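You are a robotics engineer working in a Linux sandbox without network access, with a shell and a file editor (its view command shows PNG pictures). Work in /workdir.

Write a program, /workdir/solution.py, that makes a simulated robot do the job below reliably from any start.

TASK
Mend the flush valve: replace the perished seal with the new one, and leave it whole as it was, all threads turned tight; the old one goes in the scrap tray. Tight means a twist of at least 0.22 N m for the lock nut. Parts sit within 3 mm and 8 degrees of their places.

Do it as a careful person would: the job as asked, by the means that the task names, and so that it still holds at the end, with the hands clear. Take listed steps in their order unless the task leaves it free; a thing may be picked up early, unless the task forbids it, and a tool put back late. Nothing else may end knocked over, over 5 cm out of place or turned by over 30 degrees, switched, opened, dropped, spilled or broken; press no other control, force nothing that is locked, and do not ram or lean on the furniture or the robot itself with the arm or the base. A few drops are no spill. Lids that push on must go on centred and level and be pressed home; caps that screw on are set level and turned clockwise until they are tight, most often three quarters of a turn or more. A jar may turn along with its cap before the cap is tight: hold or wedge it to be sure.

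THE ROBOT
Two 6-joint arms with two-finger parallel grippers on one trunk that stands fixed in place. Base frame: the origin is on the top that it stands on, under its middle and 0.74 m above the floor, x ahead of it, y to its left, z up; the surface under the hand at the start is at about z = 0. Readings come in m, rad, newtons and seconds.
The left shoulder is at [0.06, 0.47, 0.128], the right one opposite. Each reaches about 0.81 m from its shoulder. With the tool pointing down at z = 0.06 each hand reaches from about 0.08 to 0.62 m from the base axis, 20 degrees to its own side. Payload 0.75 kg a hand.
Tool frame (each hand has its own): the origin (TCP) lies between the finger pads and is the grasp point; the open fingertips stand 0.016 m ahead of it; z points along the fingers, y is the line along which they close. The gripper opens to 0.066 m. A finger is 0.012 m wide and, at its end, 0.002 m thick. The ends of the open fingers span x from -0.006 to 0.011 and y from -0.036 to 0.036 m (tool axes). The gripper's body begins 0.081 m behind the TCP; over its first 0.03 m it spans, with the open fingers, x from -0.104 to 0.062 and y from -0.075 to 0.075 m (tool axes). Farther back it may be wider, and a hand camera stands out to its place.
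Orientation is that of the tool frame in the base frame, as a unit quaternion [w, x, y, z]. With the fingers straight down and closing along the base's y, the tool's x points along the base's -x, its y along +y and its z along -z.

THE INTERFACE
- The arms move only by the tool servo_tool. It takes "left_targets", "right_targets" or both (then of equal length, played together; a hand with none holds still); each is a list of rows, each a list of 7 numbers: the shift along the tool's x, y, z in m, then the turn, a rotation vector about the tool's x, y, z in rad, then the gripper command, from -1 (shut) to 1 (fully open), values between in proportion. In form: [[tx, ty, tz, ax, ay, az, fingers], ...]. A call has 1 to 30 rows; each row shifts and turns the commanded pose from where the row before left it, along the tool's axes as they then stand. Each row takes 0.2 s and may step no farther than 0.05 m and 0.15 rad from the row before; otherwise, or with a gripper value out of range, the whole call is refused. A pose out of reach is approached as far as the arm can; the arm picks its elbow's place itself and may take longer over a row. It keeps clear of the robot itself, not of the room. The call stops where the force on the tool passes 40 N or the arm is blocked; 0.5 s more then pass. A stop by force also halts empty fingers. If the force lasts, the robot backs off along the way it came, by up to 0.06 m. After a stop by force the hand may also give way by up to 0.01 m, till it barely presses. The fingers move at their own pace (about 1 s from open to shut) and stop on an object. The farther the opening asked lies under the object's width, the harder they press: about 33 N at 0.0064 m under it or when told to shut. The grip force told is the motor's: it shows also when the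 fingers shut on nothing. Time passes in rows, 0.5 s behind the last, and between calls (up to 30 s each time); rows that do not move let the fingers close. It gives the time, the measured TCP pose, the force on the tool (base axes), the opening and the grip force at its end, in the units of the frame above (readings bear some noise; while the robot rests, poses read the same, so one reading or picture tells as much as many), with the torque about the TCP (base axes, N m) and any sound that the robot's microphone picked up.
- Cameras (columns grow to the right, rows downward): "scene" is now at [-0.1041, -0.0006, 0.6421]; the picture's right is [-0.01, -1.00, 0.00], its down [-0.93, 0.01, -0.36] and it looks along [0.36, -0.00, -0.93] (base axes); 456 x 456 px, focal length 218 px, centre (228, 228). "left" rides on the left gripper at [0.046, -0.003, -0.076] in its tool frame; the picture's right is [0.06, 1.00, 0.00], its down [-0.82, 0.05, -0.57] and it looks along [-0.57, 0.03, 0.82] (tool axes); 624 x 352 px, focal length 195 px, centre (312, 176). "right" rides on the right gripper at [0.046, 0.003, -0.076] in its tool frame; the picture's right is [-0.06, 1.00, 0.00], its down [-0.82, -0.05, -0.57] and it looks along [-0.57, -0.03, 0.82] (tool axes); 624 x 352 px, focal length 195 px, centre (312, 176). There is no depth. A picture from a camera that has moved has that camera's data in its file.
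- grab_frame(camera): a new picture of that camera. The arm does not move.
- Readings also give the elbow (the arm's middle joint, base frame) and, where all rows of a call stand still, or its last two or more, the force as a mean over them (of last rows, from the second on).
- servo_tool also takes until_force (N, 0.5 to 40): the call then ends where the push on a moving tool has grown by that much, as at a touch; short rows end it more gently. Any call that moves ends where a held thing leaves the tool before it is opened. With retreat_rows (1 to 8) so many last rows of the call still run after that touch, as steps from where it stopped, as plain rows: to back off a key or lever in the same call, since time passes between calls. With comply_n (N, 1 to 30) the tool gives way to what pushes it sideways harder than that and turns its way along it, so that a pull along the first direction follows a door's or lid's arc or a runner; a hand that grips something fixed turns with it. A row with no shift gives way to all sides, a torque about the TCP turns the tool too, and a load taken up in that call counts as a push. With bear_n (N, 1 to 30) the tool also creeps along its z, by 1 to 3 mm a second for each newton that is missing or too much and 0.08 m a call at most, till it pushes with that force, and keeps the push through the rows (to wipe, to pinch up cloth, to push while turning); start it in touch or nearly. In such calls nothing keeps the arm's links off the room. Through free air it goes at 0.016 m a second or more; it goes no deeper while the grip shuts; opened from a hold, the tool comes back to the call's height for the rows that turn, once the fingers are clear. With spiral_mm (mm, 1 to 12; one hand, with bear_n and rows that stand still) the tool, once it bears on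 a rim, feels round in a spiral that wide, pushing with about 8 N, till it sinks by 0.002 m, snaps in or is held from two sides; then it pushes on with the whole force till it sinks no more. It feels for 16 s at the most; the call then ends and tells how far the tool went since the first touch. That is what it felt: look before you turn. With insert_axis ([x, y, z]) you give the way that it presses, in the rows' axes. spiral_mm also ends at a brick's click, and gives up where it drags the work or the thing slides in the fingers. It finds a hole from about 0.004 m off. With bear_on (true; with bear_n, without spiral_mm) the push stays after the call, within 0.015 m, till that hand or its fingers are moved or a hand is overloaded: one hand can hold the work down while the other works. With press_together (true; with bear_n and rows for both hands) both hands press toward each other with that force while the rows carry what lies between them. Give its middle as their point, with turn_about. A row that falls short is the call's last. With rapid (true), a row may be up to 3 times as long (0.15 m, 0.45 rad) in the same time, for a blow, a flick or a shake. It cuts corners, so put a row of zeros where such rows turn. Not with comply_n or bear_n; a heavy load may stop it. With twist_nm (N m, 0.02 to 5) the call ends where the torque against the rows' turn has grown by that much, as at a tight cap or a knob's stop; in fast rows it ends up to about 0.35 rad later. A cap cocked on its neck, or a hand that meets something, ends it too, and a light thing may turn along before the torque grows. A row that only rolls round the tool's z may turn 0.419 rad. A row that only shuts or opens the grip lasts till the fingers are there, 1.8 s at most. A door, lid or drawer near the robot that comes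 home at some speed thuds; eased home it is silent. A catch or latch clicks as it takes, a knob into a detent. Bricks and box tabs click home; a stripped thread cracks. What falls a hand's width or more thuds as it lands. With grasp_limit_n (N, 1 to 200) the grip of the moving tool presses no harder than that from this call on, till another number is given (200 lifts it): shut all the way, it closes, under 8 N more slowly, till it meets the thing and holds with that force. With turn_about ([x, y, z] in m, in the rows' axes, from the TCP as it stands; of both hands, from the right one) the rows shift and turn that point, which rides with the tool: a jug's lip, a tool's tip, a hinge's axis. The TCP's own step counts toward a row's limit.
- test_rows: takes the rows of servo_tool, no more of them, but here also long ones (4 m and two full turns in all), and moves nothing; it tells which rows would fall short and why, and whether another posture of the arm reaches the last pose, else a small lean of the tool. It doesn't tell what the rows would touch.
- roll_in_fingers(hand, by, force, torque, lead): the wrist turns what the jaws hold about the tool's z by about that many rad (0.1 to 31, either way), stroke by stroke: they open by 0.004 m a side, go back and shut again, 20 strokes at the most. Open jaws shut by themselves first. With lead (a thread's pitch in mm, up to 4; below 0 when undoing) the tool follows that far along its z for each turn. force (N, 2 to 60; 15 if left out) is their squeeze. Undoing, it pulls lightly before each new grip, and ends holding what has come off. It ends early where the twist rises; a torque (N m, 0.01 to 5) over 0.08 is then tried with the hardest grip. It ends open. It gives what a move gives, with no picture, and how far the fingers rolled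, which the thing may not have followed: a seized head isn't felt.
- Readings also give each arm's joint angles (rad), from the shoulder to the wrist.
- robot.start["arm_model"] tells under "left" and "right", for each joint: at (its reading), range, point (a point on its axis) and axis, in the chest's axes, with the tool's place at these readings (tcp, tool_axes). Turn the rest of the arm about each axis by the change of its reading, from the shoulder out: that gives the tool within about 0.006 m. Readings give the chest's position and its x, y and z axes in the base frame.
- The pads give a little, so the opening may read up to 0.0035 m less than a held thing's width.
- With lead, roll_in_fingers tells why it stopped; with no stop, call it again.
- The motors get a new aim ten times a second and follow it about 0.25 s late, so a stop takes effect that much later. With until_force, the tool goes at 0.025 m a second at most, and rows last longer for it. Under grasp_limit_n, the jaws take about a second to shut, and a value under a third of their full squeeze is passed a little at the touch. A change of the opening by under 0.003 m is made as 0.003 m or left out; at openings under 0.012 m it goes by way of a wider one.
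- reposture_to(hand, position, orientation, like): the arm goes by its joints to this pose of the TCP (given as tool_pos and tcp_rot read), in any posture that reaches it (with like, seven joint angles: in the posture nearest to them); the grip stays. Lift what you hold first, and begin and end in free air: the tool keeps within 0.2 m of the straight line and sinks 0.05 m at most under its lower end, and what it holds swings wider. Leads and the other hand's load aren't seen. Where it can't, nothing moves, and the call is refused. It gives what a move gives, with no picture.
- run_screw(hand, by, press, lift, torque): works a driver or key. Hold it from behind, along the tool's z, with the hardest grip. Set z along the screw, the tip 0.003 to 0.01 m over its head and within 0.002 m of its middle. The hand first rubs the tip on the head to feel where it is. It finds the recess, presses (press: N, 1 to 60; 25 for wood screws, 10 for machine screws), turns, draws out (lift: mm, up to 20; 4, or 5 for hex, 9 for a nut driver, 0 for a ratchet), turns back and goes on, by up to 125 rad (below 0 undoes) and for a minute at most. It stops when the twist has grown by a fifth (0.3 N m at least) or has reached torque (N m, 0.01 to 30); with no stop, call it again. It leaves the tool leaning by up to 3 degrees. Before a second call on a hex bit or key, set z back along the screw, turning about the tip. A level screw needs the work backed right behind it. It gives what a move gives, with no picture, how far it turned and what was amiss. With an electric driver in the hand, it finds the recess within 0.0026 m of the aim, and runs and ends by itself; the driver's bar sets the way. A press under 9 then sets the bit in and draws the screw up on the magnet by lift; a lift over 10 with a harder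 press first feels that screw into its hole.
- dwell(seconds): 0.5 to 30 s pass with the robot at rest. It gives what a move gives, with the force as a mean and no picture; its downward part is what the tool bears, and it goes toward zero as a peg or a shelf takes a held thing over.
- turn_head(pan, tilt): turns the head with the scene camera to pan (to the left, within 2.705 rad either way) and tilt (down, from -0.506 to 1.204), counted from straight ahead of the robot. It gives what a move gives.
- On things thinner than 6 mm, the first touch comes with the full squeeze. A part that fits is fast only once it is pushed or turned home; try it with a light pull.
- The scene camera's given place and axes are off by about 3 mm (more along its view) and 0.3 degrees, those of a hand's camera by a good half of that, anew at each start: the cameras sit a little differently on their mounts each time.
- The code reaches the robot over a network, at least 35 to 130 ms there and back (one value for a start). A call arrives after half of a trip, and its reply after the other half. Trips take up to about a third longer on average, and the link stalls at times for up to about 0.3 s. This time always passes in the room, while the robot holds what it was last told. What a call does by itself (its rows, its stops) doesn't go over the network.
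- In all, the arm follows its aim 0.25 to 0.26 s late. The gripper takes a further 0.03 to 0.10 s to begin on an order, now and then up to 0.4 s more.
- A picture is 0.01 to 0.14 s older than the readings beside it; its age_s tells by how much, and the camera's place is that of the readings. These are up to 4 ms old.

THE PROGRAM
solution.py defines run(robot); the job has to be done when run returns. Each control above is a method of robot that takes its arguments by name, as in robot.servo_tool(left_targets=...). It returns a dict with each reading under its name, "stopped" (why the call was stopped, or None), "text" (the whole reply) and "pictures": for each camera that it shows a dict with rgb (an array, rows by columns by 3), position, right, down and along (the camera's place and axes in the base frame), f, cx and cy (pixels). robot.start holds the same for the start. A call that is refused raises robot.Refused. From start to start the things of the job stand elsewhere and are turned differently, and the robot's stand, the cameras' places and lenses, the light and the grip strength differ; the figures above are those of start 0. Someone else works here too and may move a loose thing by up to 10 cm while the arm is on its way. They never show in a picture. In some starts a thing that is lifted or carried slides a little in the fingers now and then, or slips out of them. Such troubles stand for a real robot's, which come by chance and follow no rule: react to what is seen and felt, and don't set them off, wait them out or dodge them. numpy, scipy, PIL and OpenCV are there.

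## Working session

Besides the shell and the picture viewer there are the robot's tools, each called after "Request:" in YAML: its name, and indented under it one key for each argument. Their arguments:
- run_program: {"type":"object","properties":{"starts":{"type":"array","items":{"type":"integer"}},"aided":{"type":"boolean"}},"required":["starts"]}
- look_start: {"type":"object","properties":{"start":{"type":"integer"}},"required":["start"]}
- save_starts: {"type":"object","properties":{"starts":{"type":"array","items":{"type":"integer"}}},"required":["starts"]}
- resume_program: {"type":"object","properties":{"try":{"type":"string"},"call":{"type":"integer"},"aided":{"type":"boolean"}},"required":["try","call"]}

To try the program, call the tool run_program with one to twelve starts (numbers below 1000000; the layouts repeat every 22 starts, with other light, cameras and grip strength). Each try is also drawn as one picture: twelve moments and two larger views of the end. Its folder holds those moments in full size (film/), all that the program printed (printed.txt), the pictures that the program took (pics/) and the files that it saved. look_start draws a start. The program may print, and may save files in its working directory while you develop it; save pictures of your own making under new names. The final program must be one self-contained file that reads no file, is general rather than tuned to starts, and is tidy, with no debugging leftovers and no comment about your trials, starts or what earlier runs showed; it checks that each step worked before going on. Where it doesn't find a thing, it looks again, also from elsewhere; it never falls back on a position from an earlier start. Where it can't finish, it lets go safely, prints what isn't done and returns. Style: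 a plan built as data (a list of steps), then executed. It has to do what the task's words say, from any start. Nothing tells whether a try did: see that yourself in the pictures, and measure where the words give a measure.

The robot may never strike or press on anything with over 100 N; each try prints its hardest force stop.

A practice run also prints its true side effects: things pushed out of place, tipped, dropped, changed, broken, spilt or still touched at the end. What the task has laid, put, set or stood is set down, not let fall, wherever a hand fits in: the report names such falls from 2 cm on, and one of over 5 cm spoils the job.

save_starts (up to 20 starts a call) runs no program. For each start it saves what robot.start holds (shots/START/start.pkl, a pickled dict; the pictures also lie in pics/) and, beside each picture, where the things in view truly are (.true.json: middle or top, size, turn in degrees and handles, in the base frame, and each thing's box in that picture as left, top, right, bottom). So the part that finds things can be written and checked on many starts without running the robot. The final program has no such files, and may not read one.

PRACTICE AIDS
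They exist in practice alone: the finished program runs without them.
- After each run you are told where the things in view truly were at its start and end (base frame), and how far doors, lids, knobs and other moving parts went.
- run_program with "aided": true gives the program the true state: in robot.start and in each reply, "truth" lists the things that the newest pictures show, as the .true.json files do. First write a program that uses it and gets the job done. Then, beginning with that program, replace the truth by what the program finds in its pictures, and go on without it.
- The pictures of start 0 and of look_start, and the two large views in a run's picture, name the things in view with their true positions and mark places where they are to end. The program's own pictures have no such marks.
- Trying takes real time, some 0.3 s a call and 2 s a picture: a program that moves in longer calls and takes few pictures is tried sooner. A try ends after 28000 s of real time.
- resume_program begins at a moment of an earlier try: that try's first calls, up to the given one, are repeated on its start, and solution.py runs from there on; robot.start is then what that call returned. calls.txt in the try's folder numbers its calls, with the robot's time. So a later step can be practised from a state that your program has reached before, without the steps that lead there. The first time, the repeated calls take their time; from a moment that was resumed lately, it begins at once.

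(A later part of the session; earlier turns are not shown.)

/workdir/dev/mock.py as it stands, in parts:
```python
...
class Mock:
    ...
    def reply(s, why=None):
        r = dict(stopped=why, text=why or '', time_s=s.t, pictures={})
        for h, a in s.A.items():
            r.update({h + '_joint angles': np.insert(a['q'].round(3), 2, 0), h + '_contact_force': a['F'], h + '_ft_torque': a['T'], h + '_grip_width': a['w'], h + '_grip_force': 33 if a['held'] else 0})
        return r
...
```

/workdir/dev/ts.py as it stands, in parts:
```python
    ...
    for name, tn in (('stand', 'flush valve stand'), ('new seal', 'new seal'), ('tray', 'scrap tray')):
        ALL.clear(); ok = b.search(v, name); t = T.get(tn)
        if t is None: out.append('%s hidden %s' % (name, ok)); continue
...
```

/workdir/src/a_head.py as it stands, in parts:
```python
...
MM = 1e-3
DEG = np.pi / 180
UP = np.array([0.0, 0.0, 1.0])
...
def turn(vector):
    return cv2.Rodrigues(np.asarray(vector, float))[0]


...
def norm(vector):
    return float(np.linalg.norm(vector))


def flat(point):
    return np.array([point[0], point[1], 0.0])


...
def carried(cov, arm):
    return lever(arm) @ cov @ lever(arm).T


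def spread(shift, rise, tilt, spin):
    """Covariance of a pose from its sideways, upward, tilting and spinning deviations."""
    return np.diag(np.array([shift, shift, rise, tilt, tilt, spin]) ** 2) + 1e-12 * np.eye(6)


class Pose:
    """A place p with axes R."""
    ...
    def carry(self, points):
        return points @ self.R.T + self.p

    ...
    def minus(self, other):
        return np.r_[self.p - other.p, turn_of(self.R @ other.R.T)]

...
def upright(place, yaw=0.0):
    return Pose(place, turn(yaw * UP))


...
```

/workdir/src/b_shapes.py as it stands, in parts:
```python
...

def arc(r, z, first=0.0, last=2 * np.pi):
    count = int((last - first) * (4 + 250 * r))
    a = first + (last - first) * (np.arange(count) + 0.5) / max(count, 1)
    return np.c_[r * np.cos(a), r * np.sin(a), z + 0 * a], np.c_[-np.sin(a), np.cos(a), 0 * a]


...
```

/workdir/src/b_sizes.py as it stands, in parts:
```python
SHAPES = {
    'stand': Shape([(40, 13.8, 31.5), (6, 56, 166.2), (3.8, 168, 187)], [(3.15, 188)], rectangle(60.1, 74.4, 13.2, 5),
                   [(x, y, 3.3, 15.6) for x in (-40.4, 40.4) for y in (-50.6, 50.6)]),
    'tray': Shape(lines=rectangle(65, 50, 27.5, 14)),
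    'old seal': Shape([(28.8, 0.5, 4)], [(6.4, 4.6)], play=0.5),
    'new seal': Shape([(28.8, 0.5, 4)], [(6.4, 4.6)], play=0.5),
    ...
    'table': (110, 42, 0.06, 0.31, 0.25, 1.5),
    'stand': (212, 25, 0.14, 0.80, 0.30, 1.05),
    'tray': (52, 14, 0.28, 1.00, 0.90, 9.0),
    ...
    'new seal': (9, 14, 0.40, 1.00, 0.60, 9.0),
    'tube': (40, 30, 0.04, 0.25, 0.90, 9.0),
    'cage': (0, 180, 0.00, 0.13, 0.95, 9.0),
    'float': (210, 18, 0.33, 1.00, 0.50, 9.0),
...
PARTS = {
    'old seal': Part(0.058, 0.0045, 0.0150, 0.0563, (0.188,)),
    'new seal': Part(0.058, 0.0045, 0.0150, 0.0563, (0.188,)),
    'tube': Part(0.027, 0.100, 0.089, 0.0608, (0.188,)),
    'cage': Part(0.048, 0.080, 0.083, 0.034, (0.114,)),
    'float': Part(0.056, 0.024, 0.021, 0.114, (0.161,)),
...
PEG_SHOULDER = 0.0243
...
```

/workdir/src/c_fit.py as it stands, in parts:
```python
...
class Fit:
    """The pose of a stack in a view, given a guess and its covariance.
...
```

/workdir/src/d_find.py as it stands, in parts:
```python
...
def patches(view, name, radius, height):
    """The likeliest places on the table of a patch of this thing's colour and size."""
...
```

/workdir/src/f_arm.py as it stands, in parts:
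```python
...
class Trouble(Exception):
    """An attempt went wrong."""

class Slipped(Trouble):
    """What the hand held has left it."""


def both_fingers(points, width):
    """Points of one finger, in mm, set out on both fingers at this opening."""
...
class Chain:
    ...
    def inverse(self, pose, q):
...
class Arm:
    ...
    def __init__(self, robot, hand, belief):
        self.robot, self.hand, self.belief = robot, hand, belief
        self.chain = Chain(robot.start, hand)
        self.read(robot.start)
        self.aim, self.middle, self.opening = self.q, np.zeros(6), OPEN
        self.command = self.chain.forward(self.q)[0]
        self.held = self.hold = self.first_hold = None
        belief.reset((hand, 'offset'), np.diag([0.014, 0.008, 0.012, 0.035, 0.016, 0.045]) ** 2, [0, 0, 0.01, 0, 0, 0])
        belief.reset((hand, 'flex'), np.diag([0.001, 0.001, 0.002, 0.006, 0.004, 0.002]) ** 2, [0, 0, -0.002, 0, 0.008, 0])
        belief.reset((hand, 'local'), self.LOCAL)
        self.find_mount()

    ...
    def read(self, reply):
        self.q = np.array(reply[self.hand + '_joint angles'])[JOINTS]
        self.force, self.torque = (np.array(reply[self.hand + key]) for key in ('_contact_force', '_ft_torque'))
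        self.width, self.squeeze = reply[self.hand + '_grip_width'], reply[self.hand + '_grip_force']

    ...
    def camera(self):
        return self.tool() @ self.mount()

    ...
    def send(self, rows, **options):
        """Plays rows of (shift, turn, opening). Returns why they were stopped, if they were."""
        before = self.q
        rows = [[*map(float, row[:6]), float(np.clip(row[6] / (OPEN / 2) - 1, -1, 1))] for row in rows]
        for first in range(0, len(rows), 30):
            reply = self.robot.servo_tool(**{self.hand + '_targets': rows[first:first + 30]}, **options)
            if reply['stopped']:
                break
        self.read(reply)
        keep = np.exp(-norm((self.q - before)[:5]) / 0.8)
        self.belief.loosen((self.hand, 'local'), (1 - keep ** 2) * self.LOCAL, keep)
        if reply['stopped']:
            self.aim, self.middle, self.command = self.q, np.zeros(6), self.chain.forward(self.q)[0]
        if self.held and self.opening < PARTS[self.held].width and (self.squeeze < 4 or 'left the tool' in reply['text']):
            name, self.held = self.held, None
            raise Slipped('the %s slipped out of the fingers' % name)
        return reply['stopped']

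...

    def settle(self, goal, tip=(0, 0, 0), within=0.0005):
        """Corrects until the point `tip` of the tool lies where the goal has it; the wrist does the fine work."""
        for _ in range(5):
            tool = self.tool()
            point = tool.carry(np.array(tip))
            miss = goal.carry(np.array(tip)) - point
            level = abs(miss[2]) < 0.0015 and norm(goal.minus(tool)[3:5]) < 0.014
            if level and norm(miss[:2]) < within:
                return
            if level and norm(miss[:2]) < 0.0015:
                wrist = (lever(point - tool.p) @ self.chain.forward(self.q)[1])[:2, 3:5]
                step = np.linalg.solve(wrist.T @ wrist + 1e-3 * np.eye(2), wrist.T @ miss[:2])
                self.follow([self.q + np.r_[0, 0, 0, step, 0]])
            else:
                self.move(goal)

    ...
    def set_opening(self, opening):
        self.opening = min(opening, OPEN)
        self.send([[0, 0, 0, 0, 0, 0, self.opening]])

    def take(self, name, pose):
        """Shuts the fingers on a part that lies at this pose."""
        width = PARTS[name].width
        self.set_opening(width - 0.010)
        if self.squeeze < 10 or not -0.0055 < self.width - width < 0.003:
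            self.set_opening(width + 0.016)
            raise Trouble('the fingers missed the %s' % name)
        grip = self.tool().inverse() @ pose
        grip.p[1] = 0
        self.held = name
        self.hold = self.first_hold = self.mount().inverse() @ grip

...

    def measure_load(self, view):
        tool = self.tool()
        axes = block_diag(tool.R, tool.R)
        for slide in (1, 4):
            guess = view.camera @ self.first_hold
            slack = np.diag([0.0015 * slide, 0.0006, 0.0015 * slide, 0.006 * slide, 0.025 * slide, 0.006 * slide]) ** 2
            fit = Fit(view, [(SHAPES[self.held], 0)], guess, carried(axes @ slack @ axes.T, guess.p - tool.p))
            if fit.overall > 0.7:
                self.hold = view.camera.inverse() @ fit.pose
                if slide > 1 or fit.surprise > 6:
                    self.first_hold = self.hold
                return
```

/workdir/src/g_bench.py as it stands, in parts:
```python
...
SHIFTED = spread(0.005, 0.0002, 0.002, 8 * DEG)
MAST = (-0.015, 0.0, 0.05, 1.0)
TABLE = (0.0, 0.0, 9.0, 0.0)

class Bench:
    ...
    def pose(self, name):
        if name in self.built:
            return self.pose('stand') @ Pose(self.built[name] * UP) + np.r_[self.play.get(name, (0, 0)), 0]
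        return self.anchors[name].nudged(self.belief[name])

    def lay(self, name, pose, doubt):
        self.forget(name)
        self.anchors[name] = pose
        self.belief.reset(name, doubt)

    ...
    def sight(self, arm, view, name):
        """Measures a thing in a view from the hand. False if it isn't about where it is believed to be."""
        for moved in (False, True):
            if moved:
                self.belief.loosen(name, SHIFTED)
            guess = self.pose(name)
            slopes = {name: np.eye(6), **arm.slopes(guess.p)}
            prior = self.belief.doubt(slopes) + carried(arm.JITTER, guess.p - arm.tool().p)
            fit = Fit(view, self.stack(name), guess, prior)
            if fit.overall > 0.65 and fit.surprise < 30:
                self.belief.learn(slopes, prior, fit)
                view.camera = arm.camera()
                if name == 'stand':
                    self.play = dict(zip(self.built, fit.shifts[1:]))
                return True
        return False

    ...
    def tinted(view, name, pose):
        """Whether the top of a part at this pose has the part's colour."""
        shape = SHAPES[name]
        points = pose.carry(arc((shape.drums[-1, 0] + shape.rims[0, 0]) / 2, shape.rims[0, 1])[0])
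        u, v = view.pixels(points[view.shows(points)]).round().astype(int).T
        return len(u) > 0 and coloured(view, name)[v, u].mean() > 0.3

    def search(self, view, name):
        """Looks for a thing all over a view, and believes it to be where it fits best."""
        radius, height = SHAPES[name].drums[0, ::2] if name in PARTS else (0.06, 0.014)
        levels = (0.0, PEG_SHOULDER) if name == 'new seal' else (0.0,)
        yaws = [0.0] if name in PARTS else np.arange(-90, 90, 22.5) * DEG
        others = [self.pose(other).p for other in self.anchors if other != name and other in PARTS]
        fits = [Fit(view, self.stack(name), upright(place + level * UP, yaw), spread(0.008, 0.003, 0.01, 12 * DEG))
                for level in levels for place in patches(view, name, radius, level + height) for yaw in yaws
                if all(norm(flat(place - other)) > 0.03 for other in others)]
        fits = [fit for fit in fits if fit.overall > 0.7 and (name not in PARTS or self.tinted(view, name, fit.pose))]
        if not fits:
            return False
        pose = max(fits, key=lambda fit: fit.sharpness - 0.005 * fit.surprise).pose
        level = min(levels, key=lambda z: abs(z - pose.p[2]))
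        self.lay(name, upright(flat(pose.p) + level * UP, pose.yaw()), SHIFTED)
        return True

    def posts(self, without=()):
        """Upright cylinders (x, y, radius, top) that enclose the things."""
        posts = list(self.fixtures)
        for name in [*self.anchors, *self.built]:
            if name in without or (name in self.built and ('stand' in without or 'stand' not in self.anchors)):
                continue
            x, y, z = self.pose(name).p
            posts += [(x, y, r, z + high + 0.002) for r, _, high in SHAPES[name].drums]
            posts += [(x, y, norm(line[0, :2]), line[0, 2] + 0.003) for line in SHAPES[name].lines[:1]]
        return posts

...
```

```bash
cd /workdir; cp -r src /tmp/src_012; python3 - <<'EOF'
import re
def sub(path, old, new, count=1):
    s = open(path).read(); assert old in s, (path, old); open(path, 'w').write(s.replace(old, new, count))

# shapes
sub('src/b_shapes.py', '''def arc(r, z,''', '''class Screen(Shape):
    """Drums that hide what lies behind them and have no outline of their own."""

    def edges(self, eye):
        return []


def arc(r, z,''')
sub('src/b_sizes.py', "'stand': (212, 25, 0.14, 0.80, 0.30, 1.05),", "'stand': (212, 30, 0.06, 0.80, 0.30, 1.25),")
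sub('src/b_sizes.py', "'tube': (40, 30, 0.04, 0.25, 0.90, 9.0),", "'tube': (40, 35, 0.03, 0.36, 0.55, 9.0),")
sub('src/b_sizes.py', "'cage': (0, 180, 0.00, 0.13, 0.95, 9.0),", "'cage': (0, 75, 0.00, 0.24, 0.60, 9.0),")

# arm
sub('src/f_arm.py', "self.held = self.hold = self.first_hold = None", "self.held = self.hold = self.first_hold = self.span = None")
sub('src/f_arm.py', '''        if self.held and self.opening < PARTS[self.held].width and (self.squeeze < 4 or 'left the tool' in reply['text']):
            name, self.held = self.held, None
            raise Slipped('the %s slipped out of the fingers' % name)
''', '''        if self.held and (self.width < self.span - 0.005 or 'left the tool' in reply['text']):
            name, self.held = self.held, None
            raise Trouble('the %s slipped out of the fingers' % name)
''')
sub('src/f_arm.py', '''class Slipped(Trouble):
    """What the hand held has left it."""


''', '')
sub('src/f_arm.py', '''    def settle(self, goal, tip=(0, 0, 0), within=0.0005):
        """Corrects until the point `tip` of the tool lies where the goal has it; the wrist does the fine work."""
        for _ in range(5):
            tool = self.tool()
            point = tool.carry(np.array(tip))
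            miss = goal.carry(np.array(tip)) - point
            level = abs(miss[2]) < 0.0015 and norm(goal.minus(tool)[3:5]) < 0.014
            if level and norm(miss[:2]) < within:
                return
            if level and norm(miss[:2]) < 0.0015:
''', '''    def settle(self, goal, tip=(0, 0, 0), within=0.0006):
        """Corrects until the point `tip` of the tool lies where the goal has it; the wrist does the fine work."""
        for count in range(6):
            tool = self.tool()
            point = tool.carry(np.array(tip))
            miss = goal.carry(np.array(tip)) - point
            level = abs(miss[2]) < 0.0018 and norm(goal.minus(tool)[3:5]) < 0.016
            if level and norm(miss[:2]) < within + 0.00015 * count:
                return
            if level and norm(miss[:2]) < 0.0018:
''')
sub('src/f_arm.py', '''    def take(self, name, pose):
        """Shuts the fingers on a part that lies at this pose."""
        width = PARTS[name].width
        self.set_opening(width - 0.010)
        if self.squeeze < 10 or not -0.0055 < self.width - width < 0.003:
''', '''    def take(self, name, pose, hardest=False):
        """Shuts the fingers on a part that lies at this pose."""
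        width = PARTS[name].width
        self.set_opening(0.0 if hardest else width - 0.010)
        if self.squeeze < 10 or not -0.0055 < self.width - width < 0.003:
''')
sub('src/f_arm.py', "        self.held = name\n        self.hold", "        self.held, self.span = name, self.width\n        self.hold")
s = open('src/f_arm.py').read()
s = s[:s.index('    def measure_load')] + '''    def measure_load(self, view):
        """Fits the held part where it was taken, or else where it may have slid to."""
        tool = self.tool()
        axes, taken = block_diag(tool.R, tool.R), view.camera @ self.first_hold
        slack = axes @ np.diag([0.0015, 0.0006, 0.0015, 0.006, 0.025, 0.006]) ** 2 @ axes.T
        slack = carried(slack, taken.p - tool.p)
        stack = [(SHAPES[self.held], 0)]
        fit = Fit(view, stack, taken, slack)
        if fit.overall < 0.8 or fit.surprise > 8:
            slid = max((Fit(view, stack, taken + drop * UP, 9 * slack) for drop in np.arange(-0.024, 0.007, 0.006)),
                       key=lambda rival: rival.sharpness)
            if slid.overall > max(0.75, fit.overall - 0.03):
                fit, self.first_hold = slid, view.camera.inverse() @ slid.pose
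        if fit.overall > 0.7:
            self.hold = view.camera.inverse() @ fit.pose
'''
open('src/f_arm.py', 'w').write(s)

# bench
sub('src/g_bench.py', "TABLE = (0.0, 0.0, 9.0, 0.0)", "LOW_THINGS = (0.0, 0.0, 9.0, 0.028)")
sub('src/g_bench.py', "if fit.overall > 0.65 and fit.surprise < 30:", "if fit.overall > 0.65 and fit.surprise < (60 if moved and fit.overall > 0.85 else 30):")
sub('src/g_bench.py', '''        guess = self.pose(name)
        fit = Fit(view, [(SHAPES[name], 0.0)], guess, spread(SHAPES[name].play + 0.0001, 0.002, 0.006, 0))
        if fit.overall < 0.6 or not self.tinted(view, name, fit.pose):
''', '''        shape, height = SHAPES[name], self.built[name]
        screens = [(Screen(other.drums / MM), z - height) for other, z in self.stack('stand') if other is not shape]
        fit = Fit(view, [(shape, 0.0)] + screens, self.pose(name), spread(shape.play + 0.0003, 0.002, 0.006, 0))
        if fit.overall < 0.65 or not self.tinted(view, name, fit.pose):
''')
s = open('src/g_bench.py').read()
a, b = s.index('    def search('), s.index('    def posts(')
s = s[:a] + '''    def guesses(self, view, name):
        """Poses from which to fit a thing, wherever the view shows its colour."""
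        if name not in PARTS:
            around = [(x, y, 0) for x in (-0.02, 0, 0.02) for y in (-0.02, 0, 0.02)]
            return [upright(place + aside, yaw) for place in patches(view, name, 0.06, 0.014)[:2]
                    for aside in around for yaw in np.arange(-90, 90, 22.5) * DEG]
        radius, _, height = SHAPES[name].drums[0]
        others = [self.pose(other).p for other in self.anchors if other != name and other in PARTS]
        return [upright(place + level * UP) for level in ((0.0, PEG_SHOULDER) if name == 'new seal' else (0.0,))
                for place in patches(view, name, radius, level + height)
                if all(norm(flat(place - other)) > 0.03 for other in others)]

    def search(self, view, name):
        """Looks for a thing all over a view, and believes it to be where it fits best."""
        best, found = -np.inf, None
        for guess in self.guesses(view, name):
            fit = Fit(view, self.stack(name), guess, spread(0.008, 0.004, 0.015, 12 * DEG))
            score = fit.sharpness - 0.005 * fit.surprise + 0.1 * (guess.p[2] == PEG_SHOULDER)
            if score > best and fit.overall > 0.7 and (name not in PARTS or self.tinted(view, name, fit.pose)):
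                best, found = score, Pose(flat(fit.pose.p) + guess.p[2] * UP, turn(fit.pose.yaw() * UP))
        if found:
            self.lay(name, found, SHIFTED)
        return found is not None

    def home(self, name):
        return name in self.built and abs(self.built[name] - PARTS[name].seat) < 0.0025

''' + s[b:]
open('src/g_bench.py', 'w').write(s)
EOF
sed -i "s/T.get(tn)/T.get(tn) or (dict(T['lock nut'], yaw=90) if name == 'stand' else None)/" dev/ts.py
export OMP_NUM_THREADS=1 OPENBLAS_NUM_THREADS=1; time python3 dev/ts.py | cut -c1-175
```

```text
0 | stand e[ 0.8 -0.5] ov0.97 sh0.75 dy-0 other 0.84 0.64 | new seal e[-0.3  1. ] ov1.00 sh0.85 z24 | tray e[-3.5  1.4] ov1.00 sh0.99 dy-0 other 0.52 0.46
1 | stand e[-4.5  2.4] ov0.98 sh0.82 dy-0 other 0.83 0.69 | new seal e[-4.1  4.1] ov1.00 sh0.95 z24 | tray e[-5.3  4.7] ov1.00 sh1.00 dy0 other 0.71 0.51
2 | stand e[ 0.4 -7.8] ov0.97 sh0.82 dy-0 other 0.85 0.70 | new seal e[-0.7 -5.8] ov1.00 sh0.92 z24 | tray e[-2.4 -6.8] ov1.00 sh0.99 dy0 other 0.69 0.49
3 | stand e[ 2.6 -2.4] ov0.98 sh0.79 dy-0 other 0.87 0.70 | new seal e[-1.3 -1.2] ov1.00 sh0.91 z24 | tray e[-2.8 -1. ] ov1.00 sh1.00 dy1 other 0.64 0.48
4 | stand e[2.5 0.1] ov0.98 sh0.83 dy-0 other 0.84 0.69 | new seal e[1.1 0.9] ov1.00 sh0.96 z24 | tray e[0.3 2.4] ov1.00 sh1.00 dy0 other 0.67 0.50
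5 | stand e[ 6.7 -5.7] ov0.98 sh0.83 dy0 other 0.86 0.71 | new seal e[ 3.5 -5.1] ov1.00 sh0.94 z24 | tray e[ 1.9 -5.2] ov1.00 sh1.00 dy1 other 0.50 0.46
6 | stand e[ 1.5 -0.8] ov0.99 sh0.88 dy0 other 0.88 0.74 | new seal e[-0.5  1. ] ov1.00 sh0.95 z24 | tray e[-2.7  1. ] ov1.00 sh1.00 dy0 other 0.60 0.48
7 | stand e[-1.8 -2.8] ov0.96 sh0.75 dy-0 other 0.84 0.64 | new seal e[-4.4 -0.6] ov1.00 sh0.83 z24 | tray e[-6.6 -0.7] ov1.00 sh0.97 dy0 other 0.76 0.48
8 | stand e[-2. -3.] ov0.97 sh0.78 dy0 other 0.84 0.67 | new seal e[-3.1 -1.4] ov0.99 sh0.90 z24 | tray e[-6.1 -0.3] ov1.00 sh1.00 dy0 other 0.78 0.50
9 | stand e[-2.6  0.6] ov0.98 sh0.79 dy0 other 0.88 0.68 | new seal e[-3.4  1.7] ov0.98 sh0.91 z24 | tray e[-5.7  0.9] ov1.00 sh1.00 dy-0 other 0.81 0.54
10 | stand e[6.6 1.8] ov0.98 sh0.78 dy0 other 0.89 0.69 | new seal e[-1.3  4.3] ov1.00 sh0.90 z24 | tray e[-1.9  2. ] ov1.00 sh0.99 dy-0 other 0.48 0.45
11 | stand e[ 5.7 -4.2] ov0.98 sh0.84 dy0 other 0.87 0.72 | new seal e[ 0.6 -2.3] ov1.00 sh0.92 z24 | tray e[-0.4 -5.5] ov1.00 sh0.99 dy1 other 0.72 0.51
12 | stand e[4.3 0.4] ov0.98 sh0.71 dy0 other 0.88 0.63 | new seal e[-1.5  0.6] ov1.00 sh0.87 z24 | tray e[-3.8 -4.3] ov1.00 sh0.99 dy1 other 0.77 0.52
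13 | stand e[ 2.  -3.1] ov0.98 sh0.77 dy0 other 0.87 0.67 | new seal e[-1.  -1.4] ov1.00 sh0.85 z24 | tray e[-3.9 -2.2] ov1.00 sh0.99 dy0 other 0.53 0.46
14 | stand e[ 2.  -2.3] ov0.97 sh0.77 dy-0 other 0.84 0.66 | new seal e[-1.3 -0.7] ov1.00 sh0.85 z24 | tray e[-3.1 -2.8] ov1.00 sh0.97 dy1 other 0.91 0.55
15 | stand e[2.9 0.9] ov0.96 sh0.78 dy0 other 0.85 0.67 | new seal e[2.3 2.2] ov1.00 sh0.88 z24 | tray e[-0.2  3.2] ov1.00 sh0.98 dy0 other 0.71 0.50
16 | stand e[ 2.4 -2.6] ov0.97 sh0.76 dy-0 other 0.85 0.65 | new seal e[-1.9 -0.6] ov0.99 sh0.83 z24 | tray e[-3.6 -3.2] ov1.00 sh0.99 dy0 other 0.74 0.47
17 | stand e[ 2.  -1.6] ov0.98 sh0.76 dy-0 other 0.87 0.67 | new seal e[0.1 0.6] ov1.00 sh0.83 z24 | tray e[-1.3 -0.6] ov1.00 sh0.96 dy-0 other 0.79 0.49
18 | stand e[ 4.3 -3.3] ov0.99 sh0.84 dy-0 other 0.85 0.70 | new seal e[ 5.8 -2.3] ov1.00 sh0.94 z24 | tray e[2.  1.4] ov1.00 sh1.00 dy0 other 0.56 0.47
19 | stand e[ 6.9 -1.1] ov0.99 sh0.83 dy-0 other 0.88 0.72 | new seal e[4.  0.4] ov1.00 sh0.93 z24 | tray e[ 1.7 -0.3] ov1.00 sh1.00 dy-0 other 0.79 0.53
20 | stand e[ 4.7 -2.1] ov0.97 sh0.79 dy0 other 0.86 0.70 | new seal e[ 1.6 -0.4] ov0.98 sh0.89 z24 | tray e[-2.9 -4.7] ov1.00 sh0.97 dy2 other 0.81 0.51
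21 | stand e[ 3.8 -2.5] ov0.97 sh0.82 dy-0 other 0.87 0.72 | new seal e[ 4.2 -0.5] ov1.00 sh0.94 z24 | tray e[1.2 1.3] ov1.00 sh0.99 dy0 other 0.73 0.54
22 | stand e[-1.  -1.9] ov0.95 sh0.74 dy0 other 0.82 0.63 | new seal e[-2.1 -0.2] ov1.00 sh0.86 z24 | tray e[-5.1  0.8] ov1.00 sh0.99 dy-0 other 0.78 0.52
23 | stand e[5.9 1.9] ov0.99 sh0.83 dy0 other 0.87 0.70 | new seal e[2.5 3.3] ov1.00 sh0.94 z24 | tray e[0.9 3.1] ov1.00 sh1.00 dy1 other 0.80 0.54
24 | stand e[-0.4  2.1] ov0.95 sh0.68 dy-0 other 0.83 0.59 | new seal e[-1.5  4.4] ov1.00 sh0.75 z24 | tray e[-4.5  3.4] ov1.00 sh0.93 dy1 other 0.66 0.45
25 | stand e[-4.1  0.3] ov0.98 sh0.85 dy-0 other 0.88 0.74 | new seal e[-6.   0.2] ov1.00 sh0.95 z24 | tray e[-6.8  1.4] ov1.00 sh1.00 dy0 other 0.77 0.51
26 | stand e[-3.1 -3. ] ov0.97 sh0.70 dy0 other 0.86 0.61 | new seal e[-4.1 -2.8] ov1.00 sh0.81 z24 | tray e[-5.8 -3.6] ov1.00 sh0.96 dy-1 other 0.58 0.46
27 | stand e[ 6.2 -5.4] ov0.98 sh0.82 dy-0 other 0.87 0.70 | new seal e[ 4.5 -3.6] ov0.96 sh0.90 z24 | tray e[ 1.2 -6.6] ov1.00 sh1.00 dy1 other 0.59 0.47
28 | stand e[-1.   1.4] ov0.97 sh0.71 dy1 other 0.85 0.60 | new seal e[-4.6  2.4] ov1.00 sh0.78 z24 | tray e[-7.1  1.7] ov1.00 sh0.95 dy1 other 0.65 0.45
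29 | stand e[-2.2  2.4] ov0.98 sh0.85 dy0 other 0.85 0.72 | new seal e[-1.7  4.1] ov1.00 sh0.97 z24 | tray e[-5.4  6.9] ov1.00 sh1.00 dy1 other 0.81 0.54
30 | stand e[ 2.4 -5.7] ov0.97 sh0.78 dy-0 other 0.84 0.66 | new seal e[ 1.1 -4.5] ov1.00 sh0.87 z24 | tray e[ 1.2 -5.6] ov1.00 sh0.99 dy-0 other 0.65 0.48
31 | stand e[2.7 2.5] ov0.98 sh0.80 dy-0 other 0.84 0.67 | new seal e[2.5 3.2] ov1.00 sh0.90 z24 | tray e[-0.1  3.6] ov1.00 sh0.99 dy0 other 0.78 0.56
32 | stand e[ 3.3 -1.2] ov0.99 sh0.84 dy-0 other 0.89 0.74 | new seal e[0.3 0.3] ov0.98 sh0.90 z24 | tray e[-1.3  1. ] ov1.00 sh1.00 dy-0 other 0.58 0.48
33 | stand e[2.1 1.2] ov0.98 sh0.76 dy-0 other 0.87 0.65 | new seal e[1.6 3.3] ov1.00 sh0.85 z24 | tray e[-0.6  2.7] ov1.00 sh1.00 dy0 other 0.70 0.55
34 | stand e[ 7.3 -1.2] ov0.99 sh0.80 dy-0 other 0.88 0.71 | new seal e[ 1.  -0.1] ov1.00 sh0.95 z24 | tray e[-0.2 -1.8] ov1.00 sh1.00 dy1 other 0.73 0.51
35 | stand e[-1.4 -3.6] ov0.99 sh0.82 dy0 other 0.88 0.72 | new seal e[-5.3 -1. ] ov1.00 sh0.88 z24 | tray e[-7.9 -2.1] ov1.00 sh0.99 dy0 other 0.67 0.48
36 | stand e[ 0.8 -5.1] ov0.99 sh0.79 dy-0 other 0.87 0.68 | new seal e[-0.6 -3.6] ov1.00 sh0.87 z24 | tray e[-2.2 -3.8] ov1.00 sh1.00 dy0 other 0.77 0.52
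37 | stand e[7.3 0.2] ov0.96 sh0.76 dy-0 other 0.82 0.63 | new seal e[5.1 2.4] ov1.00 sh0.85 z24 | tray e[2.8 1.3] ov1.00 sh0.99 dy1 other 0.51 0.46
38 | stand e[ 6.3 -1.6] ov0.98 sh0.79 dy0 other 0.85 0.65 | new seal e[2.7 0.2] ov1.00 sh0.90 z24 | tray e[ 0.7 -1.5] ov1.00 sh0.98 dy0 other 0.60 0.47
39 | stand e[2.1 1.9] ov0.98 sh0.83 dy0 other 0.88 0.72 | new seal e[-2.   3.6] ov1.00 sh0.92 z24 | tray e[-3.4  2.9] ov1.00 sh0.99 dy-0 other 0.53 0.46
real	6m0.137s
user	5m35.190s
sys	0m12.771s
```

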